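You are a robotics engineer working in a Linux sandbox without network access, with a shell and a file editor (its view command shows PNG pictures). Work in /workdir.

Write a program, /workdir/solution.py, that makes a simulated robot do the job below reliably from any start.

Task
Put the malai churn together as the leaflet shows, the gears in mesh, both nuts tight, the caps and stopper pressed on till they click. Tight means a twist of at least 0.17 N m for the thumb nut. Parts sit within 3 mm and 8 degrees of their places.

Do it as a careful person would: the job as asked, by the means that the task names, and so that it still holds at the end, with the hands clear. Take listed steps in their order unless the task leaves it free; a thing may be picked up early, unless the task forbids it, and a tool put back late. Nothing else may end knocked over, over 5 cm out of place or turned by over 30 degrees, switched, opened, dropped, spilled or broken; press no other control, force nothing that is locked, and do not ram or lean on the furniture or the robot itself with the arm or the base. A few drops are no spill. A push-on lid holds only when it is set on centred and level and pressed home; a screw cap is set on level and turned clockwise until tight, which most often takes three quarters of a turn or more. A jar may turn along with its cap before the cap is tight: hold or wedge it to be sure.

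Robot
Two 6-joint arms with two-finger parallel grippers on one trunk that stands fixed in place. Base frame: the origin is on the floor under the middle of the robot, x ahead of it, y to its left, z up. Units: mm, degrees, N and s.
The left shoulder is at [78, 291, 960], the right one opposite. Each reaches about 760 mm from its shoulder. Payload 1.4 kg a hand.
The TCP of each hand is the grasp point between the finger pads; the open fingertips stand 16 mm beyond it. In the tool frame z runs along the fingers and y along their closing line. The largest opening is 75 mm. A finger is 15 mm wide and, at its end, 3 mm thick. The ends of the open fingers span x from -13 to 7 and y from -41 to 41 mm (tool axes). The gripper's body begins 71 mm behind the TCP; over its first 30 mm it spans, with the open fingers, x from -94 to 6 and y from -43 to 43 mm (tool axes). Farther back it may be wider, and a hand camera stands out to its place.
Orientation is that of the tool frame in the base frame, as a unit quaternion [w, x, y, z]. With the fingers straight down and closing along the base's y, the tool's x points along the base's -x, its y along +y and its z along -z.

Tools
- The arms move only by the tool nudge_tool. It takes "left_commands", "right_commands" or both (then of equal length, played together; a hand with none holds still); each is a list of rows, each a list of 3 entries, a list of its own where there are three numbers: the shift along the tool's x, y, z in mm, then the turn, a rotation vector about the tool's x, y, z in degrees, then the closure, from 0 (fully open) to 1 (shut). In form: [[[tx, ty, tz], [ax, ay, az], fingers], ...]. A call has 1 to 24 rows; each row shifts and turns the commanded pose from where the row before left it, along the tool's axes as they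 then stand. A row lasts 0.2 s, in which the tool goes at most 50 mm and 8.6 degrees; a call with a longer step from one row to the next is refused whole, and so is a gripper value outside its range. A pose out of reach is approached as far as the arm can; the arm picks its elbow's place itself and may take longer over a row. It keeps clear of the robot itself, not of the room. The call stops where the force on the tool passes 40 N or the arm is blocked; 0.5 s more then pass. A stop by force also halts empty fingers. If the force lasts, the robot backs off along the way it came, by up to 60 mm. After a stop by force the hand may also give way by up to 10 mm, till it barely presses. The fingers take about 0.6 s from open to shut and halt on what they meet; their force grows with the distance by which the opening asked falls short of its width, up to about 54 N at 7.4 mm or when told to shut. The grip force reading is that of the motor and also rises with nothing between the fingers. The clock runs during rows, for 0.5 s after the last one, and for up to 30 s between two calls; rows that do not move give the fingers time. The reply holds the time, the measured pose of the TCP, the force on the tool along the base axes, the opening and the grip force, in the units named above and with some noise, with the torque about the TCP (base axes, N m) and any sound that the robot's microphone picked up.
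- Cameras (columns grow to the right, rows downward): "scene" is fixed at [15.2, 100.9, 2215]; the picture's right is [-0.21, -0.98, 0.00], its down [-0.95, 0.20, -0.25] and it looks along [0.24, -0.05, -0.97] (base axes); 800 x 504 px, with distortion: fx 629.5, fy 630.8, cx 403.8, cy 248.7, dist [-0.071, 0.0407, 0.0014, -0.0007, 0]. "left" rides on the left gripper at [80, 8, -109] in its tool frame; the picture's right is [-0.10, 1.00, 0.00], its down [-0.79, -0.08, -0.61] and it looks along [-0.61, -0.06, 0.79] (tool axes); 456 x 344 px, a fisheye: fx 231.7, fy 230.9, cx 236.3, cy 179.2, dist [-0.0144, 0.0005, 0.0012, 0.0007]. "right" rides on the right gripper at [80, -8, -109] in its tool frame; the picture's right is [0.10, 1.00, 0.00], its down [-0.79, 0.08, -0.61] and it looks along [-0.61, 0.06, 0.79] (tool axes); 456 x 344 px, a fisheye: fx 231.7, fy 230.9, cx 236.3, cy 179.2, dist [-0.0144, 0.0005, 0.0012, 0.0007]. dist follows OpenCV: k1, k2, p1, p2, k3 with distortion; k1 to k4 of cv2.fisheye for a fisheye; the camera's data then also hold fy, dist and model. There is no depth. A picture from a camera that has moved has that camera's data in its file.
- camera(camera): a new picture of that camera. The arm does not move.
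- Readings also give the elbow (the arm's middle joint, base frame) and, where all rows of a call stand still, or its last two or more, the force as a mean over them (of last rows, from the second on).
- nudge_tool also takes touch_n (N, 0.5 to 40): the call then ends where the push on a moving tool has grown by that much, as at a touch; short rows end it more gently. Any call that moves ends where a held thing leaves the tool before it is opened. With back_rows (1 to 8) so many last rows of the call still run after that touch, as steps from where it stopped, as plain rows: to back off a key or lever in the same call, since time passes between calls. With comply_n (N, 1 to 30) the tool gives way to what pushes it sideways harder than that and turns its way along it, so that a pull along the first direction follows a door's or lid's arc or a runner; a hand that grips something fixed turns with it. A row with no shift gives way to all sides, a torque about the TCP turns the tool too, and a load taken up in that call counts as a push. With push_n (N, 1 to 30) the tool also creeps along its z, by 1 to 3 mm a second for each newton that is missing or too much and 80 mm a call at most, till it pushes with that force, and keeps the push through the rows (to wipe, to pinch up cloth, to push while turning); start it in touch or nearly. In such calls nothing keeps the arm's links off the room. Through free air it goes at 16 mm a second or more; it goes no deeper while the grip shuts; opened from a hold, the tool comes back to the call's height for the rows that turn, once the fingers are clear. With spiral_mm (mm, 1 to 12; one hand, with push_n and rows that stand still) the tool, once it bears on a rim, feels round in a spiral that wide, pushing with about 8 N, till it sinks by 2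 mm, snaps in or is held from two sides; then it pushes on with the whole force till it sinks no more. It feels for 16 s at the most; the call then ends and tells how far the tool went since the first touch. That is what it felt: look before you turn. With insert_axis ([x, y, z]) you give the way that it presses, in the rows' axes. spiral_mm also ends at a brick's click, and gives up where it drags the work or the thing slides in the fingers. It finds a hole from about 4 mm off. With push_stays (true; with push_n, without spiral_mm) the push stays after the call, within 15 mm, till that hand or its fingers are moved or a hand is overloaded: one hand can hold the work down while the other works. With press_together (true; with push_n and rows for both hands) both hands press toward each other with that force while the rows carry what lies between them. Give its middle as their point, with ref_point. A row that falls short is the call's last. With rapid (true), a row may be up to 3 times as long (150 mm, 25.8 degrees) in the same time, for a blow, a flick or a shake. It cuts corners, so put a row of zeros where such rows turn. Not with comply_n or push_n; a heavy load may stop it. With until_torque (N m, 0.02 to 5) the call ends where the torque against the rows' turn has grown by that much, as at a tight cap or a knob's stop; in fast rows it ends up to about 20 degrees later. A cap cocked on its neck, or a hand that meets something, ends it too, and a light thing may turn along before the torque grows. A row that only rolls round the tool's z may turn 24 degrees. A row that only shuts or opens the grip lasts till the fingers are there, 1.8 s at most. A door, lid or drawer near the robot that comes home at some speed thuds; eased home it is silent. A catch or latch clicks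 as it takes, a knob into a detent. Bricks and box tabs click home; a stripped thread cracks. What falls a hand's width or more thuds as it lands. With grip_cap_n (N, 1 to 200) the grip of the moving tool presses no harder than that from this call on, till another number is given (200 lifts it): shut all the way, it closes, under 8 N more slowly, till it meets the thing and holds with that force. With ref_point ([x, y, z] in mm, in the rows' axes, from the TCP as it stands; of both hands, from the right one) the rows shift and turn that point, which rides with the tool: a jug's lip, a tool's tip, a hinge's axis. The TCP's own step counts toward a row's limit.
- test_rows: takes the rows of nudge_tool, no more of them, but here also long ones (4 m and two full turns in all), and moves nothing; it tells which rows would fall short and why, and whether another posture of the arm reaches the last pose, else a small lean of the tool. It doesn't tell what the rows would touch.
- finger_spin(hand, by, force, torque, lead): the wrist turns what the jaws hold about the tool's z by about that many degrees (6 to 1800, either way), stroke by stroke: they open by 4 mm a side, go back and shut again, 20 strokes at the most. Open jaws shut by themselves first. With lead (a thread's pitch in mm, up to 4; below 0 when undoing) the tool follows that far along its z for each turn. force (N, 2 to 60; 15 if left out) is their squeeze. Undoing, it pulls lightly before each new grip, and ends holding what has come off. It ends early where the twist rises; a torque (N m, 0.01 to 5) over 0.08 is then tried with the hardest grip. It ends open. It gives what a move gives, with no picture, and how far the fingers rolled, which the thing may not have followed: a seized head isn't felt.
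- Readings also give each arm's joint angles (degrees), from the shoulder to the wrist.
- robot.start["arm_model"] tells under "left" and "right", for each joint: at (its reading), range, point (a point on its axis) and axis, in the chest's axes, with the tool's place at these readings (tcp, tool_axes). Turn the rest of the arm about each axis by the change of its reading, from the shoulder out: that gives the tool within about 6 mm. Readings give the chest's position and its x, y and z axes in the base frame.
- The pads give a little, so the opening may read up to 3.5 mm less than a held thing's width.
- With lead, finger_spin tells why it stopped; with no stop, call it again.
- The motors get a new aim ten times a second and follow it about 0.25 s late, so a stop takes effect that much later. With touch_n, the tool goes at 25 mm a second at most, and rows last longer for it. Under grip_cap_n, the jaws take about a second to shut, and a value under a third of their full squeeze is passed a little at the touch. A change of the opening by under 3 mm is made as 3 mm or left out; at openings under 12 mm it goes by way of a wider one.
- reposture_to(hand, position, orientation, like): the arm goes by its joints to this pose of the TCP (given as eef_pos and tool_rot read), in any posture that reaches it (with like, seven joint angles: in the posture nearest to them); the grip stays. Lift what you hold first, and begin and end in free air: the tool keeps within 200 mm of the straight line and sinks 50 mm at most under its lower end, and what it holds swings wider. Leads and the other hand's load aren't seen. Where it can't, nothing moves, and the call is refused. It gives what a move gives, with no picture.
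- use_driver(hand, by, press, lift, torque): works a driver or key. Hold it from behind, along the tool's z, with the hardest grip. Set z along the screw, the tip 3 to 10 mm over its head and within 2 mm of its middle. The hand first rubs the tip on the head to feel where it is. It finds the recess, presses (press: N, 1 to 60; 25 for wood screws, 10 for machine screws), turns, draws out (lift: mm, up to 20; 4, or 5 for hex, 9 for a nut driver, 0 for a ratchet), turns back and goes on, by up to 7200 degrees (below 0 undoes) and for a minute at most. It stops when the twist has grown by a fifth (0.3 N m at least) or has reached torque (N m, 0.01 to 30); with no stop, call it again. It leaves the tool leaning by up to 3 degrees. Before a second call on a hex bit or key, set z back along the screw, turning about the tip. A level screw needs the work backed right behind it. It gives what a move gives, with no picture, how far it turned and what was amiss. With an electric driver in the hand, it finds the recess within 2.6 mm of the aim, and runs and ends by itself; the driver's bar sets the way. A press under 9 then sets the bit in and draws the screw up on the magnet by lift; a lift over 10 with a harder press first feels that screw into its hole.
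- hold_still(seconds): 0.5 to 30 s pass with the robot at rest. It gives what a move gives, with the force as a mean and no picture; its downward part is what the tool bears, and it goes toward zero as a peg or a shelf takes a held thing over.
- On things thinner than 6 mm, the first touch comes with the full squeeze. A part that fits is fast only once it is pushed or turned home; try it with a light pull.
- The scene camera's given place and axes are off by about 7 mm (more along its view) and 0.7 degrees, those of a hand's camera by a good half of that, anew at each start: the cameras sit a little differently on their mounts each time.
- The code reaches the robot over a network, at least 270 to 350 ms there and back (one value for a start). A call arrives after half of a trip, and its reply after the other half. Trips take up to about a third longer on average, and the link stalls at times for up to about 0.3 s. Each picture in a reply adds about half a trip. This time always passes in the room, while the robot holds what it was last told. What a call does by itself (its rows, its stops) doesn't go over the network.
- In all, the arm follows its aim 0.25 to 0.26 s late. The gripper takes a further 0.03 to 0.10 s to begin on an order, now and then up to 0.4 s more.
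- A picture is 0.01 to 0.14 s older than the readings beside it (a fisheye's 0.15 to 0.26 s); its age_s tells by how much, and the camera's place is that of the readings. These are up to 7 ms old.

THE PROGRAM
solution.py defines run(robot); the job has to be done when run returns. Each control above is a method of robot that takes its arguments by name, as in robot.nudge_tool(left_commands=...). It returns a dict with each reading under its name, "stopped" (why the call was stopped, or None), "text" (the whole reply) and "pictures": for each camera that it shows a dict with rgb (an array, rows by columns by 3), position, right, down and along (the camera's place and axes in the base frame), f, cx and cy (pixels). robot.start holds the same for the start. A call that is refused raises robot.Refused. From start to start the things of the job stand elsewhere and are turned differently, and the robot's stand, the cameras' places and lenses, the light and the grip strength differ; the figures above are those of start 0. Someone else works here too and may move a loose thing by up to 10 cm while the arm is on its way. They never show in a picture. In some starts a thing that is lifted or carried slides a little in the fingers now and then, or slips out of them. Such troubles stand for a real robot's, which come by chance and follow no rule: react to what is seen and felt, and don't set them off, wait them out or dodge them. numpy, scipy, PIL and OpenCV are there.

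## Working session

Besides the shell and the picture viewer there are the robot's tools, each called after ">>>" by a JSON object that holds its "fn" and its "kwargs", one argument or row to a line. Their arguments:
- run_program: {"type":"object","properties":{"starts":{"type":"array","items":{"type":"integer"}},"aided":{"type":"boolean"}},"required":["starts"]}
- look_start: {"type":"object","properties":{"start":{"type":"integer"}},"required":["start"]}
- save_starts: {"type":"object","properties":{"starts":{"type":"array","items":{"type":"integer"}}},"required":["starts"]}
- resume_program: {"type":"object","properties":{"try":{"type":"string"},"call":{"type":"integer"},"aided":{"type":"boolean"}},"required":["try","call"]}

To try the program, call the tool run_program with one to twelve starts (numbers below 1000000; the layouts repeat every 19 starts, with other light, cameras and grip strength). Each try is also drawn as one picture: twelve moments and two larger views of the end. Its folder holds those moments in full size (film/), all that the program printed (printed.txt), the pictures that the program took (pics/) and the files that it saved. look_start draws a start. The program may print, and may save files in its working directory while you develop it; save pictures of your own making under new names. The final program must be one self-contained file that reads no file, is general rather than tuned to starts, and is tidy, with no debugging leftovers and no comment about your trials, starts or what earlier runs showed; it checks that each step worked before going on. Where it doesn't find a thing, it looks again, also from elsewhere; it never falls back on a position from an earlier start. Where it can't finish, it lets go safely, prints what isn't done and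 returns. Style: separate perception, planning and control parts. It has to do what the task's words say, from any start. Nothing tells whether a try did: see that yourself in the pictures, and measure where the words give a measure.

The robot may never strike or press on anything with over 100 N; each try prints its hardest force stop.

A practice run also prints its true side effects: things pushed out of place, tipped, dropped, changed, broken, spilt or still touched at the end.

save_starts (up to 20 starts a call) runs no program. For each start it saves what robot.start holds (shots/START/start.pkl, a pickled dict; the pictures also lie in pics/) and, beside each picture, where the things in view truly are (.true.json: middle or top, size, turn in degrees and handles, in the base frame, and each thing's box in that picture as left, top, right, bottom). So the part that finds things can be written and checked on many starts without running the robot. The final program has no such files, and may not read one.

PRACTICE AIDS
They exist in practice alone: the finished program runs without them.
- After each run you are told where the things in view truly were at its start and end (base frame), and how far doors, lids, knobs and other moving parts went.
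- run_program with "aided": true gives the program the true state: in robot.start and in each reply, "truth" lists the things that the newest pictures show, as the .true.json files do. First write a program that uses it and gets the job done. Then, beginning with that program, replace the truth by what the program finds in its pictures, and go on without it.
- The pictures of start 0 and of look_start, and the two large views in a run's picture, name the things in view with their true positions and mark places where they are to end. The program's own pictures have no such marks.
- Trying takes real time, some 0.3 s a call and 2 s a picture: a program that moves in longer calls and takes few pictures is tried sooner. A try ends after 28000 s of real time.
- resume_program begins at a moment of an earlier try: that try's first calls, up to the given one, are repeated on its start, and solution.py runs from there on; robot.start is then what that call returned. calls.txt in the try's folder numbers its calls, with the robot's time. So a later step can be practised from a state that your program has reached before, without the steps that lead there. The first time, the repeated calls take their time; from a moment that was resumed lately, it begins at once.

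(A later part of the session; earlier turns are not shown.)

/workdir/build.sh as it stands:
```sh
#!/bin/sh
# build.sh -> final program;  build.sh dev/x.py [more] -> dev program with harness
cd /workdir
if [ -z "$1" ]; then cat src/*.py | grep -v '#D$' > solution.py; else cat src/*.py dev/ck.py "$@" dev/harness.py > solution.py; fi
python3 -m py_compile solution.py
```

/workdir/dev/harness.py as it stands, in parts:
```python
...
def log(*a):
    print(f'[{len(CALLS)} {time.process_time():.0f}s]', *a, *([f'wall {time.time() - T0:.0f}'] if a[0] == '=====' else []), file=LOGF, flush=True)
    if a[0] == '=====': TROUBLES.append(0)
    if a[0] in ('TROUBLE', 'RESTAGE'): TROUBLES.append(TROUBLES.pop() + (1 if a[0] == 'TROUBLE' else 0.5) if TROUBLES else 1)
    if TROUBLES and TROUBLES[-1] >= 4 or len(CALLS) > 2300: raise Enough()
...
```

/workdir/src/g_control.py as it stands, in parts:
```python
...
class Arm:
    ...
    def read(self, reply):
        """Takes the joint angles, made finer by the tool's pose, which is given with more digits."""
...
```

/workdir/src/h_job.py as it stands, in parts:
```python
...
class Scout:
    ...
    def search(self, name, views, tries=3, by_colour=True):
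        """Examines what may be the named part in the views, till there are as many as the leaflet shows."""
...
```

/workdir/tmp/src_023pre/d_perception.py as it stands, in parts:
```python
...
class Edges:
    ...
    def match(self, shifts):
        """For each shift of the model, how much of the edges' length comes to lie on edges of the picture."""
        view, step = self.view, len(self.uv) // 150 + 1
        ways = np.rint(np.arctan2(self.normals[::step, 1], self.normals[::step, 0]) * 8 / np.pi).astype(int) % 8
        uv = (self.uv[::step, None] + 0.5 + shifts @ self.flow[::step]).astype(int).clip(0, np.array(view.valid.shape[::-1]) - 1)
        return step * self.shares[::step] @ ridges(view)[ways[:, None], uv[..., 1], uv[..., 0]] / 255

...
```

```bash
cd /workdir && cat > dev/sum.py <<'EOF'
import sys,glob,re
for pat in sys.argv[1:]:
  for d in sorted(glob.glob('/workdir/runs/'+pat+'*')):
    L=open(d+'/log.txt').read().split('\n'); w=[l.split('wall ')[1] for l in L if '=====' in l and 'wall ' in l]
    print('#####',d.split('/')[-1],L[-2][:14].split(']')[0],'steps',len(w),'wall',w[-1:] )
    step=''
    for l in L:
        t=l.partition('] ')[2]
        if t.startswith('====='): step=t[6:].split(' ck')[0]; continue
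        show=any(k in t for k in ('TROUBLE','RESTAGE','SLID','UNSEEN','FOUND','PUSHED','Error','wiggled','REFUSED','UNSURE','sought','SCREWED False')) or '!!' in t and 'snap' not in t
        m=re.match(r'examine .*\] (\d\.\d\d) ',t)
        if m:
            e=re.search(r'err \[(.*?)\]',t)
            if float(m[1])<0.40 or not e or max(abs(float(x)) for x in e[1].split())>4: show=True
        if show: print(l.split(' ')[0][1:],step+':',re.sub(r'\s+',' ',t).replace('.0,',',').replace('.0]',']')[:150])
EOF
cat src/g_control.py; ./build.sh dev/none.py
```

```text
# ======================================================================================================
# Control
# ======================================================================================================

class Trouble(Exception):
    """A step did not go as planned; the job looks again and tries anew."""


class Halted(Trouble):
    """A move ended early."""


class Friction:
    """Learns by how many degrees each joint's aim must lead it to make it move, up or down, under a given load."""

    USUAL = np.array([[0.43, 0, 0, 0], [0.34, 0.15, -0.03, 0], [0.86, 0.04, 0.02, -0.28], [1.1, 0.27, -0.08, 0],
                      [0.99, 0.38, -0.19, 0], [0.9, 0, 0, 0]])

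    def __init__(self):
        self.terms = self.USUAL.copy()
        self.doubt = np.tile(np.diag(np.array([0.12, 0.015, 0.015, 0.1]) ** 2), (6, 1, 1))

    @staticmethod
    def features(way, load):
        return np.c_[way, way * np.abs(load), load, np.ones(6)]

    def lead(self, way, load):
        """The way is 1 or -1 for a joint that is to move, and 0 for one that is to rest without strain."""
        return (self.terms * self.features(way, load)).sum(1)

    def learn(self, way, load, lead):
        misses = np.clip(lead - self.lead(way, load), -0.5, 0.5)
        for j, f in enumerate(self.features(way, load)):
            if way[j]:
                self.doubt[j, 3, 3] += 0.02 ** 2
                gain = self.doubt[j] @ f / (f @ self.doubt[j] @ f + 0.17 ** 2)
                self.terms[j] += gain * misses[j]
                self.doubt[j] -= np.outer(gain, f @ self.doubt[j])


def row_count(A, B, shift=45.0, turn=8.0):
    x = difference(B, A)
    return max(np.linalg.norm(x[:3]) / shift, np.linalg.norm(x[3:]) / turn)


class Arm:
    """One arm: its joints as read (q), its joints as last told (aim), and ways to move it in spite of friction."""

    STIFFNESS = np.radians([80.0, 80.0, 80.0, 4.7, 4.7, 4.4])  # N m a degree
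    WINDUP = np.array([0.18, 0.07, 0.04, 0.13, 0.17, 0.08])  # how far a moving link trails its motor
    BREAKAWAY = np.array([1.6, 1.6, 1.2])  # about how hard a tap must be to stir each joint of the wrist
    MOST_ROWS = 150  # the aim is set anew after so many rows, whose small errors add up

    def __init__(self, rig, hand, start):
        self.rig, self.hand = rig, hand
        self.kin = Kinematics(start["arm_model"][hand], np.round(start["chest position"], -1))
        self.friction = Friction()
        self.read(start)
        self.aim, self.closure = self.reading.copy(), 0.0
        self.q, self.way = self.reading.copy(), np.zeros(6)
        self.held, self.burden, self.white = None, 0.0, None
        self.home = self.station(260, 335, 1000, 10, 0)
        self.breakaway, self.rows = self.BREAKAWAY.copy(), 0
        self.mount = inv(self.kin.nominal(self.reading)) @ camera_pose(start["pictures"][hand])

    # --- readings ---

    def read(self, reply):
        """Takes the joint angles, made finer by the tool's pose, which is given with more digits."""
        q = np.array(reply[self.hand + "_joint angles"])[REAL_JOINTS]
        T = pose(reply[self.hand + "_eef_pos"], Rotation.from_quat(np.roll(reply[self.hand + "_tool_rot"], -1)).as_matrix())
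        weights = 1 / np.array([0.06, 0.06, 0.06, 0.05, 0.05, 0.05])
        A = np.vstack([self.kin.jacobian(q) * weights[:, None], np.eye(6) / 0.035])
        misfit = np.concatenate([difference(T, self.kin.nominal(q)) * weights, np.zeros(6)])
        self.reading = q + np.linalg.lstsq(A, misfit, rcond=None)[0]
        self.width = reply[self.hand + "_width"]
        self.force = np.array(reply.get(self.hand + "_mean force", reply[self.hand + "_ft_force"]))
        self.twist = reply[self.hand + "_wrist_torque"][2]

    def settle_reading(self):
        """The motors run ahead of the links by their backlash and wind-up."""
        strain = self.aim - self.reading
        self.q = self.reading - np.array([0, 0.06, 0.04, 0.12, 0.16, 0.1]) * strain
        self.q[0] -= 0.18 * math.tanh(strain[0] / 0.12)

    @property
    def T(self):
        return self.kin.fk(self.q)

    def balls(self, q):
        return np.vstack([carried(self.kin.fk(q), hand_balls(self.width)), *self.kin.link_balls(q)])

    def station(self, x, y, z, yaw, outward):
        """The posture for a pose of the tool on the arm's own side of the robot."""
        side = 1 if self.hand == "left" else -1
        return self.kin.ik(pose([x, side * y, z], rot(EZ * side * yaw) @ rot(-EY * outward) @ DOWN), 1.0)

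    def strain_for(self, q, force, point=(0, 0, 0)):
        """How far the aim must lead the joints for a point of the tool to exert a force."""
        return np.degrees(self.kin.jacobian(q, point)[:3].T @ force) / 1000 / self.STIFFNESS

    def lead(self, q, way):
        lead = self.friction.lead(way, self.kin.gravity(q))
        return lead + self.strain_for(q, EZ * self.burden, self.held.T[:3, 3]) if self.burden else lead

    # --- moves ---

    def send(self, aims, **options):
        """Plays the aims, one a row."""
        rows, ends, last = [], [], self.aim
        for aim in aims:
            count = max(1, math.ceil(row_count(self.kin.nominal(last), self.kin.nominal(aim), 48.0, 8.3)))
            ends += [last + (aim - last) * k / count for k in range(1, count + 1)]
            last = aim
        poses = [self.kin.nominal(q) for q in [self.aim] + ends]
        for A, B in zip(poses, poses[1:]):
            step = inv(A) @ B
            rows.append([step[:3, 3].tolist(), rotvec(step[:3, :3]).tolist(), self.closure])
        self.rows += len(rows)
        for k in range(0, len(rows), 24):
            self.aim = ends[k:k + 24][-1]
            reply = self.rig.call("nudge_tool", **{self.hand + "_commands": rows[k:k + 24]}, **options)
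            if reply["stopped"] or "out of reach" in reply["text"]:
                self.regain()
                raise Halted(f"the {self.hand} arm fell short: {reply['stopped'] or 'out of reach'}")

    def regain(self):
        """Sets the aim anew where the arm is; after a call that ended early, it is not known for either arm."""
        self.aim = self.reading + self.lead(self.q, np.zeros(6))
        self.rows, self.rig.other(self).rows = 0, math.inf
        T, before = self.kin.nominal(self.aim), self.reading  #D
        T = self.kin.nominal(self.aim)
        orientation = np.roll(Rotation.from_matrix(T[:3, :3]).as_quat(), 1)
        try:
            self.rig.call("reposture_to", hand=self.hand, position=T[:3, 3].tolist(), orientation=orientation.tolist(),
                          like=np.insert(self.aim, 2, 0).tolist())
            log(' regained', self.reading - before)  #D
        except self.rig.robot.Refused:
            log('REFUSED')  #D
            self.settle_reading()

    def refresh(self):
        if self.rows > self.MOST_ROWS:
            self.regain()

    def follow(self, *legs, pace=1.0, free=True, **options):
        """Moves along each leg (a list of postures), easing in and out; pace is a share of the top speed."""
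        aims, way, last = [], np.zeros(6), self.q
        for leg in legs:
            leg = np.array([last, *leg])
            poses = [self.kin.nominal(q) for q in leg]
            marks = np.cumsum([0] + [row_count(A, B, 40 * pace, 7.2 * pace) + 1e-6 for A, B in zip(poses, poses[1:])])
            count = math.ceil(marks[-1] + min(4.0, 1.5 + 2 * math.sqrt(marks[-1])))
            speeds = np.minimum(np.minimum(np.arange(1, count + 1) / 2, (np.arange(count, 0, -1) / 4) ** 1.5), 1)
            stops = np.cumsum(speeds) / speeds.sum() * marks[-1]
            if aims and len(aims) + count > 22:
                self.send(aims, **options)
                aims = []
            for q in np.array([np.interp(stops, marks, column) for column in leg.T]).T:
                way = np.clip(way + 10 * (q - last), -1, 1)
                aims.append(q + self.lead(q, way) + self.WINDUP * way)
                last = q
        self.way = way
        self.send(aims + aims[-1:], **options)
        if free and not self.held:
            moved = np.abs(leg[-1] - leg[len(leg) // 2 - 1]) > 1.5
            self.friction.learn(way * (np.abs(way) == 1) * moved, self.kin.gravity(last), self.aim - self.reading)

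    def resting_aim(self):
        """An aim under which no joint creeps: the wrist slack, the other joints half strained."""
        return self.reading + self.lead(self.q, self.way * [0.55, 0.15, 0.0, 0, 0, 0])

    def relax(self):
        self.send([self.resting_aim()])

    def trim(self, point, goal, within, turn=0.0, turn_within=math.inf):
        """Taps the wrist till a point of the tool is plumb over the goal and the tool has turned by turn degrees."""
        start = self.T
        for _ in range(7):
            miss, left = (goal - apply(self.T, point))[:2], turn - difference(self.T, start)[5]
            if np.linalg.norm(miss) < within and abs(left) < turn_within:
                break
            left *= abs(left) > turn_within / 2
            J = self.kin.jacobian(self.q, point)[[0, 1, 5], 3:]
            steps = np.linalg.solve(J, [*miss, left])
            way = np.sign(steps) * (np.abs(steps) * np.maximum(np.linalg.norm(J[:2], axis=0), 0.5) > 0.5 * within)
            rest, before = self.resting_aim(), self.q
            tap = way * (self.breakaway + np.minimum(np.abs(steps), 1.5) / 0.45)
            self.send([rest + [0, 0, 0, *tap], rest + [0, 0, 0, *(way * np.abs(steps) / 2)]])
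            done = (self.q - before)[3:]
            log('   trim', miss, steps, done, (self.q - before)[:3], self.breakaway)  #D
            lack = np.clip(way * (steps - done), -0.3, 0.25 * (np.abs(steps) < 0.8))
            self.breakaway = np.clip(self.breakaway + lack, self.BREAKAWAY - 0.5, self.BREAKAWAY + 0.8)

    def drift(self, point):
        """How a point of the tool goes for each millimetre of a dip."""
        way = self.kin.jacobian(self.q, point)[:3, 1]
        return way / -way[2]

    def dip(self, depth, point=(0, 0, 0)):
        """Lowers the tool by the shoulder alone, which keeps what has been trimmed. Returns how far it sank."""
        height = apply(self.T, point)[2]
        self.way[1] = 1.0
        rest, aim = self.resting_aim(), self.resting_aim()
        aim[1] = self.reading[1] + self.lead(self.q, self.way)[1] - depth / self.kin.jacobian(self.q, point)[2, 1]
        count = 2 + math.ceil(depth / 3)
        self.send([rest + (aim - rest) * (1 - (1 - k / count) ** 1.6) for k in range(1, count + 1)])
        return height - apply(self.T, point)[2]

    def press(self, force):
        """Presses down with a force that grows slowly, and eases off again."""
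        rest = self.reading + self.lead(self.q, np.zeros(6))
        pressing = self.reading + self.lead(self.q, np.array([0, 1, 1, 0, 0, 0])) + self.strain_for(self.q, -EZ * force)
        self.send([rest + (pressing - rest) * min(k / 8, 1) for k in range(1, 10)])
        log('   press', force, self.force, self.T[:3, 3], '%.1f' % lean(self.T), self.width)  #D
        self.way = np.zeros(6)
        aim, rest = self.aim, self.resting_aim()
        self.send([aim + (rest - aim) * k / 4 for k in range(1, 5)])

    def wiggle(self, point, radius, twist):
        """Stirs a point of the tool round by the wrist and twists the tool to and fro, while the arm bears down."""
        J, rest = self.kin.jacobian(self.q, point)[[0, 1, 5], 3:], self.aim
        aims = []
        for a in np.radians(np.arange(0, 630, 45)):
            steps = np.linalg.solve(J, [radius * math.cos(a), radius * math.sin(a), twist * math.sin(a * 4 / 7)])
            aims.append(rest + [0, 0, 0, *(steps + 1.1 * np.tanh(steps / 0.15))])
        self.send(aims + [rest])

    def wring(self, point, twist):
        """Turns the tool clockwise about a point of it, harder and harder, till that twist is felt or it has turned far.

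        Returns the twist felt, and how far it turned."""
        start, felt = self.T @ pose(point), [0.0]
        for strain in np.repeat([0.1, 0.15, 0.2, 0.25, 0.3, 0.35, 0.4], 2):
            turned = -difference(self.T, start)[5]
            q = self.kin.ik(nudged(start, np.array([0, 0, 0, 0, 0, -turned - 1])) @ pose(-point), 0.0)
            if q is None or turned > 30 or np.mean(felt[-2:]) >= twist:
                break
            way = np.clip(5 * (q - self.q), -1, 1) * [1, 0.5, 0.5, 0, 0, 0] + [0, 0, 0, 0, 0, 1]
            aim = np.append(q[:5], self.reading[5] + strain / self.STIFFNESS[5]) + self.lead(q, way)
            self.send([(aim + self.aim) / 2, aim, aim, aim])
            felt.append(self.twist)
            log('   wring %.2f turned %.1f felt %.2f' % (strain, turned, self.twist), self.width, apply(self.T, point) - start[:3, 3])  #D
        return np.convolve(felt, [0.5, 0.5]).max(), -difference(self.T, start)[5]

    def open_to(self, width):
        self.closure = float(np.clip(1 - width / OPEN, 0, 1))
        self.send([self.aim])

    def shut(self, force=200):
        self.closure = 1.0
        self.send([self.aim], grip_cap_n=force)

    def grips(self, width):
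        """Whether the fingers are shut on something that wide."""
        return self.closure == 1.0 and width - min(4.5, 0.5 * width) < self.width < width + 2.5

    def look(self):
        picture, other = self.rig.call("camera", camera=self.hand)["pictures"][self.hand], self.rig.other(self)
        return View(picture, self, other.balls(other.q))


class Rig:
    """The robot: both arms, kept up to date from each reply."""

    def __init__(self, robot):
        self.robot, self.clicks = robot, 0
        self.arms = [Arm(self, hand, robot.start) for hand in HANDS]

    def other(self, arm):
        return self.arms[1 - self.arms.index(arm)]

    def call(self, name, **arguments):
        reply = getattr(self.robot, name)(**arguments)
        self.clicks += any(sound in str(reply.get("heard")) for sound in ("snap", "click"))
        if name != "camera":
            if "heard" in reply["text"] or reply["stopped"]: log('   !!', reply["stopped"], reply.get("heard"))  #D
            for arm in self.arms:
                arm.read(reply)
                arm.settle_reading()
        return reply


class Mover:
    """Moves the arms along free ways; only one of them is away from its resting place at a time."""

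    def __init__(self, rig, world):
        self.rig, self.world = rig, world

    def travel(self, arm, q, **options):
        if q is None:
            raise Trouble(f"that is out of the {arm.hand} arm's reach")
        if q is not arm.home:
            self.park(self.rig.other(arm))
        planner = Planner(self.world, arm)
        legs = planner.route(arm.q, q, **options) or planner.detour(arm.q, q)
        if legs is None:
            raise Trouble(f"there is no free way for the {arm.hand} arm")
        arm.refresh()
        arm.follow(*legs)

    def travel_to(self, arm, T, **options):
        self.travel(arm, arm.kin.ik(T, 0.0), **options)

    def park(self, arm):
        if np.abs(arm.q - arm.home).max() > 4:
            self.travel(arm, arm.home)

    def glide(self, arm, T, pace=0.5, free=True):
        leg = Planner(self.world, arm).straight(arm.T, T)
        if leg is None:
            raise Trouble(f"the {arm.hand} arm cannot go straight on")
        arm.follow(leg, pace=pace, free=free)

    def rise(self, arm, by):
        leg = Planner(self.world, arm).raised(arm.q, arm.T[2, 3] + by)
        if leg:
            arm.follow(leg, pace=0.5, free=False)

    def lower(self, arm, T):
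        """Goes down to T in stages, so that the force stays low if the part sticks."""
        for _ in range(8):
            above = arm.T[2, 3] - T[2, 3]
            self.glide(arm, shifted(T, EZ * max(0.0, above - 24)), 0.3, False)
            sank = above - (arm.T[2, 3] - T[2, 3])
            log(' lower %.1f %.1f' % (above, sank), arm.force)  #D
            if above <= 24 or sank < 12:
                break
```

>>> {"fn": "run_program", "kwargs": {
  "starts": [17,1],
  "aided": true
}}

```text
start 17: the program ran to its end; ended at 703 s after 372 calls; force stops 0; side effects: ch paddle0 is still touched; picture: runs/023_start17/film.png
truly, at the start (base frame, mm): churn pot middle [251.0, 104.0, 792.0], turned -125.0 degrees; churn spindle middle [243.0, 377.0, 810.0], turned -80.0 degrees; churn paddle middle [188.0, 441.0, 759.0], turned 28.0 degrees; churn paddle middle [233.0, 560.0, 759.0], turned 126.0 degrees; paddle spacer middle [323.0, 348.0, 754.0], turned -94.0 degrees; churn lid middle [388.0, 530.0, 769.0], turned -166.0 degrees; brass bush middle [298.0, -166.0, 757.0], turned 61.0 degrees; small gear middle [331.0, -107.0, 759.0], turned -142.0 degrees; thrust ring middle [245.0, -77.0, 752.0], turned -72.0 degrees; crank gear middle [411.0, -132.0, 771.0], turned -139.0 degrees; axle cap middle [418.0, -215.0, 757.0], turned -91.0 degrees; spindle cap middle [167.0, -162.0, 747.0], turned -100.0 degrees; filler stopper middle [305.0, -216.0, 758.0], turned -95.0 degrees; thumb nut middle [257.0, -145.0, 757.0], turned -107.0 degrees; thumb nut middle [456.0, -250.0, 757.0], turned 39.0 degrees; gear board middle [340.0, -153.0, 745.0], turned -95.0 degrees
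truly, at the end (base frame, mm): churn pot middle [290.0, 52.0, 792.0], turned -49.0 degrees; churn spindle middle [289.0, 53.0, 806.0], turned -119.0 degrees; churn paddle middle [187.0, 441.0, 787.0], turned 35.0 degrees; churn paddle middle [290.0, 52.0, 780.0], turned -60.0 degrees; paddle spacer middle [289.0, 53.0, 793.0], turned -150.0 degrees; churn lid middle [389.0, 530.0, 769.0], turned -166.0 degrees; brass bush middle [298.0, -166.0, 757.0], turned 61.0 degrees; small gear middle [331.0, -107.0, 759.0], turned -142.0 degrees; thrust ring middle [245.0, -77.0, 752.0], turned -72.0 degrees; crank gear middle [411.0, -132.0, 771.0], turned -139.0 degrees; axle cap middle [418.0, -215.0, 757.0], turned -91.0 degrees; spindle cap middle [167.0, -162.0, 747.0], turned -100.0 degrees; filler stopper middle [305.0, -216.0, 758.0], turned -95.0 degrees; thumb nut middle [257.0, -145.0, 757.0], turned -107.0 degrees; thumb nut middle [456.0, -250.0, 757.0], turned 39.0 degrees; paddle board middle [320.0, 461.0, 754.0], turned -80.0 degrees
ENOUGH 372

start 1: the program ran to its end; ended at 2326 s after 1163 calls; force stops 0; side effects: none; picture: runs/023_start1/film.png
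truly, at the start (base frame, mm): churn pot middle [385.0, -15.0, 792.0], turned -114.0 degrees; churn spindle middle [328.0, 205.0, 810.0], turned -91.0 degrees; churn paddle middle [342.0, 365.0, 759.0], turned 68.0 degrees; churn paddle middle [259.0, 358.0, 749.0], turned 94.0 degrees; paddle spacer middle [354.0, 239.0, 754.0], turned 47.0 degrees; churn lid middle [574.0, 319.0, 767.0], turned -79.0 degrees; brass bush middle [392.0, -272.0, 757.0], turned -78.0 degrees; small gear middle [314.0, -392.0, 759.0], turned 93.0 degrees; thrust ring middle [271.0, -330.0, 748.0], turned -165.0 degrees; crank gear middle [487.0, -255.0, 771.0], turned -90.0 degrees; axle cap middle [582.0, -225.0, 747.0], turned 60.0 degrees; spindle cap middle [474.0, -311.0, 757.0], turned 70.0 degrees; filler stopper middle [409.0, -332.0, 758.0], turned -175.0 degrees; thumb nut middle [528.0, -388.0, 757.0], turned 57.0 degrees; thumb nut middle [329.0, -334.0, 757.0], turned 76.0 degrees; gear board middle [417.0, -310.0, 745.0], turned -90.0 degrees
truly, at the end (base frame, mm): churn pot middle [300.0, -14.0, 792.0], turned -66.0 degrees; churn spindle middle [300.0, -14.0, 806.0], turned -128.0 degrees; churn paddle middle [299.0, -14.0, 805.0], turned -8.0 degrees; churn lid middle [299.0, -15.0, 844.0], turned 114.0 degrees; brass bush middle [300.0, -14.0, 832.0], turned -42.0 degrees; small gear middle [299.0, -14.0, 848.0], turned 113.0 degrees; thrust ring middle [259.0, -32.0, 838.0], turned 166.0 degrees; crank gear middle [259.0, -33.0, 861.0], turned 114.0 degrees; axle cap middle [259.0, -32.0, 861.0], turned 41.0 degrees; spindle cap middle [300.0, -14.0, 865.0], turned 127.0 degrees; filler stopper middle [332.0, 0.0, 833.0], turned -119.0 degrees; thumb nut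 middle [329.0, -81.0, 838.0], turned 37.0 degrees; thumb nut middle [270.0, 53.0, 838.0], turned 116.0 degrees; gear board middle [417.0, -310.0, 745.0], turned -90.0 degrees; paddle board middle [419.0, 273.0, 754.0], turned -91.0 degrees
The churn is put together.
```

```bash
cd /workdir && python3 dev/sum.py 023 && tail -30 runs/023_start17/log.txt | cut -c1-220; grep ===== runs/023_start1/log.txt
```

```text
##### 023_start1 [1162 66s steps 14 wall ['2395']
94 : examine spacer [353.65 238.58] 0.10 ('spacer', 'tilt 90', False, 'TRUE [381, 184, 754] yaw 39 tilt 0 err [-17.2 46.1 5.5]') [176, 176, 175]
167 spindle:  pot sought 0.29 0.61 [-0.62 -0.3 -1.66 0.68 -1.98 -0.56]
331 paddle:  wiggled to -0.2 of 5.0 [-1.2 2.3 9.3]
332 paddle:  wiggled to -0.3 of 5.0 [-1.4 3.6 9.5]
350 lid: RESTAGE lid tilt 8 -> 0 score 16.8 [450. 300. 750.] cost 0.0 graze 0.0
402 lid:  pot sought 0.39 0.25 [-12.16 -13.74 0.5 0.04 0.02 11.38]
431 lid:  wiggled to 4.7 of 5.0 [-3. 4.8 4. ]
432 lid:  wiggled to 6.3 of 5.0 [-1.4 1.8 3.6]
440 lid:  pot sought 0.21 0.69 [ 4.82 3.63 -0.19 0.11 -0.46 -3.5 ]
440 ring: RESTAGE ring tilt 34 -> 10 score 8.2 [ 389.94 -405.34 751.96] cost 3.5 graze 0.0
491 ring:  pot sought 0.45 0.45 [-0.36 -0.26 -0.1 -0.22 0.39 -0.27]
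494 ring:  pot sought 0.38 0.38 [0.19 0.89 0.45 0.03 0.01 0.05]
497 ring:  pot sought 0.42 0.42 [ 0.25 0.31 -0.02 0.1 -0.15 0.09]
549 bush:  wiggled to 5.7 of 3.7 [-1.1 -0.6 6.3]
630 nut:  pot sought 0.41 0.41 [ 0.45 -0.59 0.13 -0.24 -0.07 -0.17]
640 nut:  pot sought 0.39 0.39 [ 0.35 -0.66 0.07 -0.13 0.04 -0.12]
649 nut:  pot sought 0.43 0.43 [-0.15 -0.46 0.04 -0.21 0.04 -0.25]
685 nut:  pot sought 0.45 0.45 [ 0.87 -1.18 -0.23 -0.28 -0.16 -0.1 ]
694 nut:  pot sought 0.42 0.42 [ 0.1 -0.59 -0.13 -0.18 -0.01 -0.21]
704 nut:  pot sought 0.40 0.40 [0. 0.47 0.26 0.21 0. 0.07]
713 nut:  pot sought 0.41 0.41 [ 0.09 -0.28 -0.13 -0.11 0.08 -0.04]
723 nut:  pot sought 0.43 0.43 [-0.12 -0.03 0.06 -0.16 -0.03 -0.06]
735 nut:  pot sought 0.42 0.42 [ 0.37 0.16 0.02 0.21 -0.01 -0. ]
748 nut:  pot sought 0.45 0.45 [ 0.33 -0.49 0.1 -0.19 -0.06 -0.24]
1072 axle cap: RESTAGE axle cap tilt 180 -> 100 score 9.3 [ 405. -367.39 760.91] cost 1.0 graze 0.0
1100 axle cap: RESTAGE axle cap tilt 90 -> 20 score 8.9 [ 402.43 -360. 753.09] cost 1.0 graze 0.0
1117 axle cap:  SLID 0.01 0.47 [-0.12 0. 5.08 0.28 -1.18 -0.03]
1146 axle cap:  pot sought 0.42 0.42 [ 0.47 0.19 -0.07 -0.02 -0.18 -0.23]
1152 axle cap:  pot sought 0.43 0.43 [-0.15 0.29 0.13 0. -0.03 0.01]
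1161 axle cap:  pot sought 0.45 0.45 [ 0.07 -0.33 -0.01 0.01 0.09 -0.14]
##### 023_start17 [372 40s steps 4 wall ['414']
280 spacer:  wiggled to 0.4 of 5.0 [0.3 1.8 9.5]
281 spacer:  wiggled to 13.9 of 5.0 [-2. 1. 1.2]
288 paddle: RESTAGE paddle tilt 0 -> 5 score 10.6 [405.07 239.21 743.81] cost 0.0 graze 0.0
306 paddle: TROUBLE there is no free way for the left arm ck_306 rss 286
324 paddle: RESTAGE paddle tilt 0 -> 5 score 10.7 [405.07 239.21 743.81] cost 0.0 graze 0.0
343 paddle: TROUBLE there is no free way for the left arm ck_343 rss 286
361 paddle: RESTAGE paddle tilt 0 -> 5 score 10.8 [405.07 239.21 743.81] cost 0.0 graze 0.0
372 paddle: TROUBLE there is no free way for the left arm ck_372 rss 286
[310 33s]  held 0.52 [ 0.74  0.09 -0.74 -0.03 -0.24  0.02] TRUE [201.0, 454.0, 780.0] yaw 31 tilt 2 err [-0.7  0.8  0.4]
[312 33s]  put high 1.7 [-1.4  -0.55  1.87 -0.27  0.17 -0.11] lean 40 [-3.4 -1.4  4.6]
[313 33s]  put high 1.4 [-0.89 -0.28  1.48 -0.21  0.02 -0.01] lean 40 [-2.9 -1.6  5.2]
[324 35s] examine paddle [185.11 440.53] 0.80 ('paddle', 'tilt 0', True, 'TRUE [186.0, 440.0, 759.0] yaw 30 tilt 0 err [-1.1  1.   0.2]') [165, 224, 166]
[324 36s] RESTAGE paddle tilt 0 -> 5 score 10.7 [405.07 239.21 743.81] cost 0.0 graze 0.0
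[325 36s]  regained [ 0.08  0.1   0.02 -0.06  0.03  0.09]
[329 36s] confirm paddle borne 0.49 alike 0.75 [-0.42 -0.51 -0.03 -0.2  -0.11 -0.23] TRUE [186.0, 440.0, 759.0] yaw 30 tilt 0 err [-1.6  0.5  0.1]
[330 36s]  at [-1.63 -0.68  4.33 -0.11  0.26 -0.07] lean 40 left [-47.  51. 105.  66.  91.  -4.]
[332 36s]    trim [3.81 4.02] [-2.02 -0.01 -0.01] [ 0.06 -0.1   0.02] [-0.05  0.01 -0.02] [1.81 1.82 1.2 ]
[333 36s]    trim [3.74 4.19] [-2.05  0.06  0.05] [ 0.01 -0.04 -0.01] [-0.01 -0.   -0.01] [1.81 1.82 1.2 ]
[334 36s]    trim [3.65 4.23] [-2.04  0.1   0.09] [-0.04  0.08 -0.  ] [-0.12 -0.02  0.02] [1.81 1.82 1.2 ]
[335 36s]    trim [4.1  3.78] [-2.03 -0.18 -0.15] [-0.   -0.07 -0.01] [ 0.07 -0.01 -0.01] [1.81 1.82 1.2 ]
[336 36s]    trim [3.75 4.01] [-2.  0.  0.] [-0.   -0.01  0.03] [-0.05  0.    0.01] [1.81 1.93 1.2 ]
[337 36s]    trim [3.87 3.98] [-2.03 -0.04 -0.04] [-0.01  0.01 -0.01] [-0.    0.01 -0.01] [1.81 1.93 1.2 ]
[338 36s]    trim [3.85 3.91] [-2.   -0.06 -0.05] [-0.    0.05  0.01] [ 0.02 -0.   -0.01] [1.81 1.93 1.2 ]
[341 36s]  closed [-2.24 -0.81  3.32 -0.16  0.28 -0.04] 20.4 21.8
[342 36s]  taken 0.43 [-0.48 -0.19 -0.31  0.87  0.8  -0.12] off grip [-4.04 -0.16  0.93  0.79  0.65 -0.23] TRUE [186.0, 441.0, 759.0] yaw 33 tilt 0 err [-2.   0.5  0.2]
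[343 37s] TROUBLE there is no free way for the left arm ck_343 rss 286
[347 37s]  held 0.54 [ 0.81  0.03 -0.75 -0.11 -0.13  0.14] TRUE [202.0, 458.0, 778.0] yaw 32 tilt 4 err [-1.5  0.4  0.9]
[349 37s]  put high 2.3 [-0.06  0.78  2.26  0.1   0.07 -0.31] lean 40 [-5.3 -1.8  5.9]
[350 37s]  put high 1.8 [ 0.21  1.07  1.76  0.18  0.02 -0.25] lean 39 [-1.5  0.   5.9]
[361 38s] examine paddle [184.97 441.25] 0.75 ('paddle', 'tilt 0', True, 'TRUE [187.0, 442.0, 759.0] yaw 32 tilt 0 err [-1.7  0.4  0.1]') [164, 223, 165]
[361 40s] RESTAGE paddle tilt 0 -> 5 score 10.8 [405.07 239.21 743.81] cost 0.0 graze 0.0
[362 40s]  regained [-0.01 -0.01  0.04 -0.01 -0.01 -0.  ]
[366 40s] confirm paddle borne 0.48 alike 0.77 [-0.21 -0.45 -0.05 -0.16 -0.11 -0.29] TRUE [187.0, 442.0, 759.0] yaw 32 tilt 0 err [-1.9 -0.   0.1]
[367 40s]  at [ 0.62  1.42  5.21  0.07  0.03 -0.23] lean 40 left [-47.  51. 104.  66.  91.  -4.]
[369 40s]    trim [2.63 2.25] [-1.24 -0.17 -0.15] [-1.17 -0.3   0.01] [-0.    0.01  0.  ] [1.81 1.93 1.2 ]
[370 40s]  closed [ 3.14  2.9   1.04  0.69 -1.    0.03] 20.7 21.8
[371 40s]  taken 0.47 [-0.25 -0.26 -0.05  1.13  0.87 -0.62] off grip [ 2.92 -0.2   3.53  0.92  2.11 -0.76] TRUE [187.0, 441.0, 759.0] yaw 35 tilt 0 err [-1.4  0.8  0.1]
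[372 40s] TROUBLE there is no free way for the left arm ck_372 rss 286
[147 28s] ===== spindle ck_147 rss 282 wall 197
[193 29s] ===== paddle ck_193 rss 282 wall 261
[224 30s] ===== spacer ck_224 rss 282 wall 314
[300 33s] ===== paddle ck_300 rss 313 wall 425
[350 34s] ===== lid ck_350 rss 313 wall 509
[440 38s] ===== ring ck_440 rss 313 wall 663
[503 42s] ===== bush ck_503 rss 313 wall 795
[557 44s] ===== stopper ck_557 rss 313 wall 908
[590 45s] ===== nut ck_590 rss 313 wall 963
[774 51s] ===== nut ck_774 rss 313 wall 1516
[989 56s] ===== crank ck_989 rss 313 wall 2233
[1012 57s] ===== gear ck_1012 rss 313 wall 2274
[1042 58s] ===== spindle cap ck_1042 rss 313 wall 2322
[1072 60s] ===== axle cap ck_1072 rss 313 wall 2395
```

```bash
cd /workdir && cat src/f_planning.py
```

```text
# ======================================================================================================
# Planning: free ways and places to look from
# ======================================================================================================

ROOMY = 30.0  # clearances are not told apart beyond this
CRUISE = TABLE + 55  # no loose part reaches higher, wherever it may have got to


def gap_between(a, b):
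    return (cdist(a[:, :3], b[:, :3]) - a[:, 3:] - b[:, 3]).min()


class World:
    """Everything that is known to stand on the table or in the robot's way."""

    def __init__(self):
        self.fixtures, self.boards, self.parts = [Body("slab", SLAB, pose())], [], []
        self.front = self.wall = -math.inf

    @property
    def bodies(self):
        return self.fixtures + self.boards + self.parts

    def named(self, name):
        return [part for part in self.parts if part.name == name]

    def swapped(self, part, other):
        """A copy of this world with another body instead of a part."""
        world = copy.copy(self)
        world.parts = [other if body is part else body for body in self.parts]
        return world

    def near(self, body):
        """The other bodies that may hide some of this one."""
        return [b for b in self.boards + self.parts if b is not body and b.distance(body.middle[None])[0] < body.solid.radius + 30]

    def on_table(self, xy, margin=0.0):
        """Whether these places are on the table, and not behind the leaflet's foot or far from both boards."""
        P = np.concatenate([xy, np.full(xy.shape[:-1] + (1,), TABLE + 5)], -1).reshape(-1, 3)
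        near = self.board_distance(P) < 260
        clear = np.min([body.distance(P) for body in self.fixtures], axis=0) > margin
        return (near & clear & (P[:, 0] > self.front + margin) & (P[:, 1] > self.wall + margin)).reshape(xy.shape[:-1])

    def board_distance(self, P):
        return np.min([board.distance(P.reshape(-1, 3)) for board in self.boards], axis=0).reshape(P.shape[:-1])

    def ground(self, P):
        """The height of the table or the board under each point."""
        on = [np.all(np.abs(apply(inv(board.T), P)[:, :2]) < BOARD.high[:2] - 1, axis=1) for board in self.boards]
        return np.where(np.any(on, axis=0), BOARD_TOP, TABLE)

    def ground_gap(self, body):
        """How far a body is above the table and the boards; negative if it is sunk into them."""
        P = apply(body.T, body.solid.points)
        return min(P[:, 2].min() - TABLE, self.board_distance(P).min())

    def ledges(self, point, reach):
        """The outward directions of the boards' edges that are within reach of a point."""
        for board in self.boards:
            local = apply(inv(board.T), point)
            beyond = np.abs(local[:2]) - BOARD.high[:2]
            for k in (0, 1):
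                if abs(beyond[k]) < reach and beyond[1 - k] < reach:
                    yield board.T[:3, k] * np.sign(local[k])

    def ledge_distance(self, P):
        beyond = [(np.abs(apply(inv(board.T), P)[:, :2]) - BOARD.high[:2] + 1).max(1) for board in self.boards]
        return np.abs(beyond).min(0)

    def room(self, P, part):
        """How far each point is from all that stands on the table, the part and the boards apart."""
        return np.min([body.distance(P) for body in self.fixtures + self.parts if body is not part], axis=0)

    def clearance(self, balls, ignore=(), floor=TABLE):
        gap = min(ROOMY, (balls[:, 2] - balls[:, 3]).min() - floor, (balls[:, 1] - balls[:, 3]).min() - self.wall - 10)
        for body in self.bodies:
            if body not in ignore:
                near = np.linalg.norm(balls[:, :3] - body.middle, axis=1) - balls[:, 3] < body.solid.radius + gap
                if near.any():
                    gap = min(gap, (body.distance(balls[near, :3]) - balls[near, 3]).min())
        return gap


class Planner:
    """Plans for one arm, with the other arm at its resting place."""

    def __init__(self, world, arm, width=None, ignore=()):
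        self.world, self.arm, self.kin = world, arm, arm.kin
        self.hand = hand_balls(arm.width if width is None else width)
        self.hand[self.hand[:, 2] < -30, 3] += 3.0
        self.ignore, self.cargo = list(ignore), np.zeros((0, 4))
        if arm.held:
            points = arm.held.body.solid.points
            points = apply(arm.held.T, points[::len(points) // 120 + 1])
            self.cargo = np.c_[points, np.zeros(len(points))]
            self.ignore.append(arm.held.body)
        other = arm.rig.other(arm)
        strangers = other.balls(other.home)
        self.strangers = strangers[(strangers[:, 3] > 6) | (np.arange(len(strangers)) % 4 == 0)]

    def clearance(self, q, laden=True, floor=TABLE):
        T = self.kin.fk(q)
        hand = np.vstack([carried(T, self.hand)] + [carried(T, self.cargo)] * laden)
        upper, fore = self.kin.link_balls(q)
        balls = np.vstack([hand, fore])
        return min(self.world.clearance(balls, self.ignore, floor), gap_between(balls, self.strangers) - 8.0,
                   gap_between(hand, upper) + 8.0)

    def rate(self, T, away=None, graze=0.0):
        """How well the tool can stand at T and come there from T shifted by away; None if it can't.

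        The hand may come nearer to things than usual by graze."""
        away = -30 * T[:3, 2] if away is None else away
        q = self.kin.ik(T)
        if q is None or self.clearance(q, False) < -1.2 - graze:
            return None
        high, near = (self.kin.ik(shifted(T, d)) for d in (away, 5 * unit(away)))
        if high is None or near is None:
            return None
        room = min(self.clearance(near, False), self.clearance(high, False))
        slack = min(np.minimum(p - self.kin.limits[:, 0], self.kin.limits[:, 1] - p).min() for p in (q, high))
        return None if room < 1.0 - graze else min(room, 6.0) + min(slack, 20) / 5 - abs(q[5]) / 40 - max(0, 45 - q[2]) / 10

    def straight(self, A, B, step=15.0):
        """Postures along a straight line of the tool, or None."""
        x = difference(B, A)
        count = math.ceil(max(np.linalg.norm(x[:3]) / step, np.linalg.norm(x[3:]) / 5, 1))
        leg = [self.kin.ik(nudged(A, x * k / count), 0.0) for k in range(1, count + 1)]
        return None if any(q is None for q in leg) else leg

    def sweep(self, a, b):
        """Postures between two postures."""
        count = math.ceil(max(np.abs(b - a)[:3].max() / 2.5, np.abs(b - a).max() / 7, 1))
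        return [a + (b - a) * k / count for k in range(1, count + 1)]

    def raised(self, q, height):
        """A leg from the posture up to a height; it draws the hand in or out where that is out of reach."""
        T = self.kin.fk(q)
        if height < T[2, 3] + 5:
            return []
        inward = unit((self.kin.foot - T[:3, 3]) * [1, 1, 0])
        for pull in (0, 8, 20, -20, 45, -45, 80, -80, 130):
            leg = self.straight(T, shifted(T, inward * pull + EZ * (height - T[2, 3])))
            if leg:
                return leg
        return None

    def route(self, start, goal, margin=15.0, cruise=CRUISE):
        """Legs that bring the arm from posture to posture by the lowest free way, or None."""
        ends = [min(margin, self.clearance(q)) - 2.0 for q in (start, goal)]
        free = lambda leg, gap, floor=TABLE: all(self.clearance(q, floor=floor) >= gap for q in leg[::-1])
        low = min(self.kin.fk(q)[2, 3] for q in (start, goal))
        for height in low + np.array([0, 25, 50, 80, 110, 140, 180, 230, 290]):
            up, down = self.raised(start, height), self.raised(goal, height)
            if up is None or down is None:
                continue
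            across = self.sweep((up or [start])[-1], (down or [goal])[-1])
            short = np.abs(across[-1] - start).max() < 8
            if (free(across, min(ends)) if short else free(across, margin - 2.0, cruise - margin)) \
                    and free(up, ends[0]) and free(down, ends[1]):
                return [leg for leg in (up, across, down[-2::-1] + [goal] if down else []) if leg]
        return None

    def detour(self, start, goal):
        """Legs from posture to posture by way of the arm's resting place, or None."""
        halves = self.route(start, self.arm.home, 8.0), self.route(self.arm.home, goal, 8.0)
        return None if None in halves else halves[0] + halves[1]

    def stroke(self, point):
        """The longest run of postures in which the tool turns clockwise round the plumb line through a point."""
        outward, runs = heading(point - self.kin.foot), [[]]
        for slant in (0, 10, 18):
            turns = [rot(EZ * (outward + yaw)) @ rot(-EY * slant) @ DOWN for yaw in range(100, -101, -10)]
            postures = [self.kin.ik(pose(point + EZ * slant / 12 - R @ PAD, R), 6.0) for R in turns]
            groups = itertools.groupby(postures, lambda q: q is not None and self.clearance(q, False) > 1)
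            runs += [list(run) for free, run in groups if free]
            if max(map(len, runs)) > 10:
                break
        return max(runs, key=len)

    def viewpoint(self, target, size, bearing):
        """A posture from which the camera sees all within size of the target, looking about along the bearing."""
        outward = heading(target - self.kin.foot)
        tall = [body for body in self.world.parts if body.distance(target[None])[0] > 12]
        for distance in (115 + size) * np.array([1, 1.15, 1.35, 1.65, 2.1]):
            above = min(26.0, 40 - math.degrees(size / distance))
            for slope, swerve in ((36, 0), (36, 20), (36, -20), (48, 0), (22, 0), (48, 30), (48, -30), (8, 0)):
                eye = target + rot(EZ * (bearing + swerve)) @ rot(-EY * slope) @ EZ * distance
                if any(body.solid.hides(apply(inv(body.T), target[None]), apply(inv(body.T), eye))[0] for body in tall):
                    continue
                for rise, turn in itertools.product((above, above - 10), (0, 0.4)):
                    yaw = bearing + swerve + turn * wrap(outward - bearing - swerve)
                    R = rot(EZ * yaw) @ rot(-EY * (slope + rise - 37)) @ DOWN
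                    q = self.kin.ik(pose(eye - R @ self.arm.mount[:3, 3], R))
                    if q is not None and self.clearance(q, floor=CRUISE - 18) >= 18:
                        return q
        return None


# ======================================================================================================
# Planning: grips, and places to put things down
# ======================================================================================================

def side_grips(part):
    """The grips from any side that suit how the part lies, each with how far the tool leans for it."""
    R, foot = part.T[:3, :3], part.bottom
    for grip in itertools.chain(*(from_any_side(*pinch) for pinch in PINCHES[part.name])):
        closing, along = R[2] @ grip.T[:3, 1:3]
        if abs(closing) < (0.36 if part.name == "paddle" else 0.27) and along < -0.55:
            balls = carried(grip.T, hand_balls(grip.width + 2))
            if lowest(part.T, balls) > foot - 1.2 and (part.solid.distance(balls[:, :3]) - balls[:, 3]).min() > -1:
                yield grip, math.degrees(math.acos(min(-along, 1)))


def lowest(T, balls):
    return (apply(T, balls[:, :3])[:, 2] - balls[:, 3]).min()


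def placings(world, arm, part, churn, place):
    """For each grip with which the arm can reach the part's place: (how well, the grip, the part's yaw there)."""
    grips = UPRIGHT_GRIPS[part.name]
    planner, rated = Planner(world, arm, grips[0].width + 8, [part]), {}
    seats = {yaw: churn.seat(place, yaw, place.drop) for yaw in churn.yaws(place)}
    away = churn.hover(place, 0)[:3, 3] - churn.seat(place, 0, place.drop)[:3, 3]
    for grip, (yaw, seat) in itertools.product(grips, seats.items()):
        key = tuple(np.round((seat @ grip.T)[:3].ravel(), 2))
        if key not in rated:
            rated[key] = planner.rate(seat @ grip.T, away)
        if rated[key] is not None:
            yield rated[key] - grip.cost, grip, yaw


def plan_mount(world, arm, part, churn, place):
    """The best grip and yaw with which the arm can take the part straight to its place, or None."""
    if tilt(part.T) > 4:
        return None
    planner = Planner(world, arm, UPRIGHT_GRIPS[part.name][0].width + 12, [part])
    pick = functools.lru_cache(None)(lambda grip: planner.rate(part.T @ grip.T))
    return strongest((pick(grip) + rating, grip, yaw) for rating, grip, yaw in placings(world, arm, part, churn, place)
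                     if pick(grip) is not None)


def transfers(world, arm, part, options, count, graze=0.0):
    """The first workable ones of some options, each (cost, grip, poses for the part), as (score, grip, pose)."""
    planners = functools.lru_cache(lambda width: Planner(world, arm, width + 12, [part]))
    picks = functools.lru_cache(None)(lambda grip: planners(grip.width).rate(part.T @ grip.T, graze=graze))
    found = []
    for cost, grip, poses in sorted(options, key=lambda option: option[0]):
        if picks(grip) is not None:
            rated = [(planners(grip.width).rate(T @ grip.T), T) for T in poses]
            workable = [(picks(grip) + rating - cost, grip, T) for rating, T in rated if rating is not None]
            found, count = found + workable, count - bool(workable)
            if count == 0:
                break
    return sorted(found, key=lambda option: -option[0])


def free_spots(world, arms, part):
    """A few places apart from each other where the part can be put down within the arms' easy reach, the best first."""
    xy, radius = Plan((150, -600), (600, 650), 15.0).xy.reshape(-1, 2), part.solid.radius
    P = np.c_[xy, np.zeros(len(xy))][world.on_table(xy, radius + 35)]
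    P[:, 2] = world.ground(P)
    room, ledge = world.room(P + 8 * EZ, part) - radius, world.ledge_distance(P) - min(radius, 60)
    stretch = np.max([np.abs(level_distance(P, arm.kin.foot) - 350) for arm in arms], axis=0)
    score = np.minimum(room, 50) + np.minimum(ledge, 30) + 2 * (P[:, 2] - TABLE) - stretch / 4 - (stretch / 40) ** 3
    score[(room < 5) | (ledge < 3)] = -np.inf
    for _ in range(3):
        if np.isfinite(score).any():
            spot = P[np.argmax(score)]
            yield spot
            score[level_distance(P, spot) < 60] = -np.inf


def ways_down(part, grips, spot, tilts):
    """Options for putting the part down at a spot, tilted by one of the tilts so that the tool leans the less."""
    kind = KINDS[part.name]
    for grip, pick_lean in grips:
        flip = rot(EX * 180) if kind.two_faced and grip.T[2, 2] > 0 else np.eye(3)
        along = flip @ grip.T[:3, 2]
        axis = unit(np.cross(along, -EZ)) if abs(along[2]) < 0.999 else flip @ grip.T[:3, 1]
        axis = EX * math.copysign(1, axis[0]) if kind.bladed and abs(along[2]) < 0.7 else axis
        hidden = apply(inv(grip.T), kind.centre)[0] < -10
        for angle in tilts:
            R = rot(axis * angle) @ flip
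            T = pose(-R @ kind.centre * [1, 1, 0] - EZ * (part.solid.points @ R[2]).min(), R)
            put_lean = lean(T @ grip.T)
            if put_lean < 64 and lowest(T @ grip.T, hand_balls(grip.width + 4)) > -1:
                cost = grip.cost + (pick_lean / 30) ** 2 + (put_lean / 30) ** 2 + abs(wrap(angle, 90)) / 8 + 4 * hidden
                yield cost, grip, (upright(spot, yaw) @ T for yaw, T in zip(range(0, 360, 20), itertools.repeat(T)))


def plan_restage(world, arm, part, taker, graze=0.0, directly=False):
    """Grips, and poses in which to put the part down, so that it stands ready for the taker or is a step nearer to that."""
    kind, grips, spots = KINDS[part.name], list(side_grips(part)), list(free_spots(world, [arm, taker], part))
    for spot in spots[:1 if directly else None]:
        options = ways_down(part, grips, spot, range(0, kind.rights + 1, 5))
        found = transfers(world, arm, part, options, 1 if directly else 6, graze)
        if found:
            return found
    for spot in spots if kind.sides and not directly else ():
        for option in transfers(world, arm, part, ways_down(part, grips, spot, (80, 90, 100)), 4, graze)[:12]:
            T = option[2]
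            lying = part.at(pose(T[:3, 3], swing(T[:3, 2], unit(T[:3, 2] * [1, 1, 0])) @ T[:3, :3]))
            if plan_restage(world.swapped(part, lying), taker, lying, taker, directly=True):
                return [option]
    return []


def awkwardness(T, arms):
    """By how much the places on a pot at T are too far from the arms, or too near."""
    middles = [level_distance(T[:3, 3], arm.kin.foot) for arm in arms]
    studs = apply(T, [[STUD, 0, 0], [-STUD, 0, 0]])
    reaches = level_distance(studs, arms[1].kin.foot)
    return max(*middles, reaches.max() - 15, 400) - 400 + 290 - min(*middles, reaches.min() + 30, studs[:, 0].min() + 35, 290)


def plan_pot(world, arms, pot):
    """An arm, a grip and a pose that bring the pot within easy reach of both arms, or None if that gains little."""
    xy = Plan((220, -150), (460, 151), 10.0).xy.reshape(-1, 2)
    P = np.c_[xy, np.full(len(xy), TABLE)][world.on_table(xy, 75)]
    P = P[(world.ground(P) == TABLE) & (world.ledge_distance(P) > 70)]
    goals = [(awkwardness(T, arms) + 2 * max(0, 115 - room) + level_distance(p, pot.T[:3, 3]) / 20 + abs(turn) / 8, T)
             for p, room in zip(P, world.room(P + 15 * EZ, pot)) if room > 75
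             for turn in (0, 25, -25, 50, -50, 75, -75) for T in [upright(p, heading(pot.T[:3, 0]) + turn)]]
    goals = sorted((goal for goal in goals if goal[0] < awkwardness(pot.T, arms) - 35), key=lambda goal: goal[0])[:80:4]
    options = [(cost / 5 + (pick_lean / 15) ** 2, grip, [T]) for grip, pick_lean in side_grips(pot) for cost, T in goals]
    plans = [(score, arm, grip, T) for arm in arms for score, grip, T in transfers(world, arm, pot, options, 12)[:1]]
    return strongest(plans)
```

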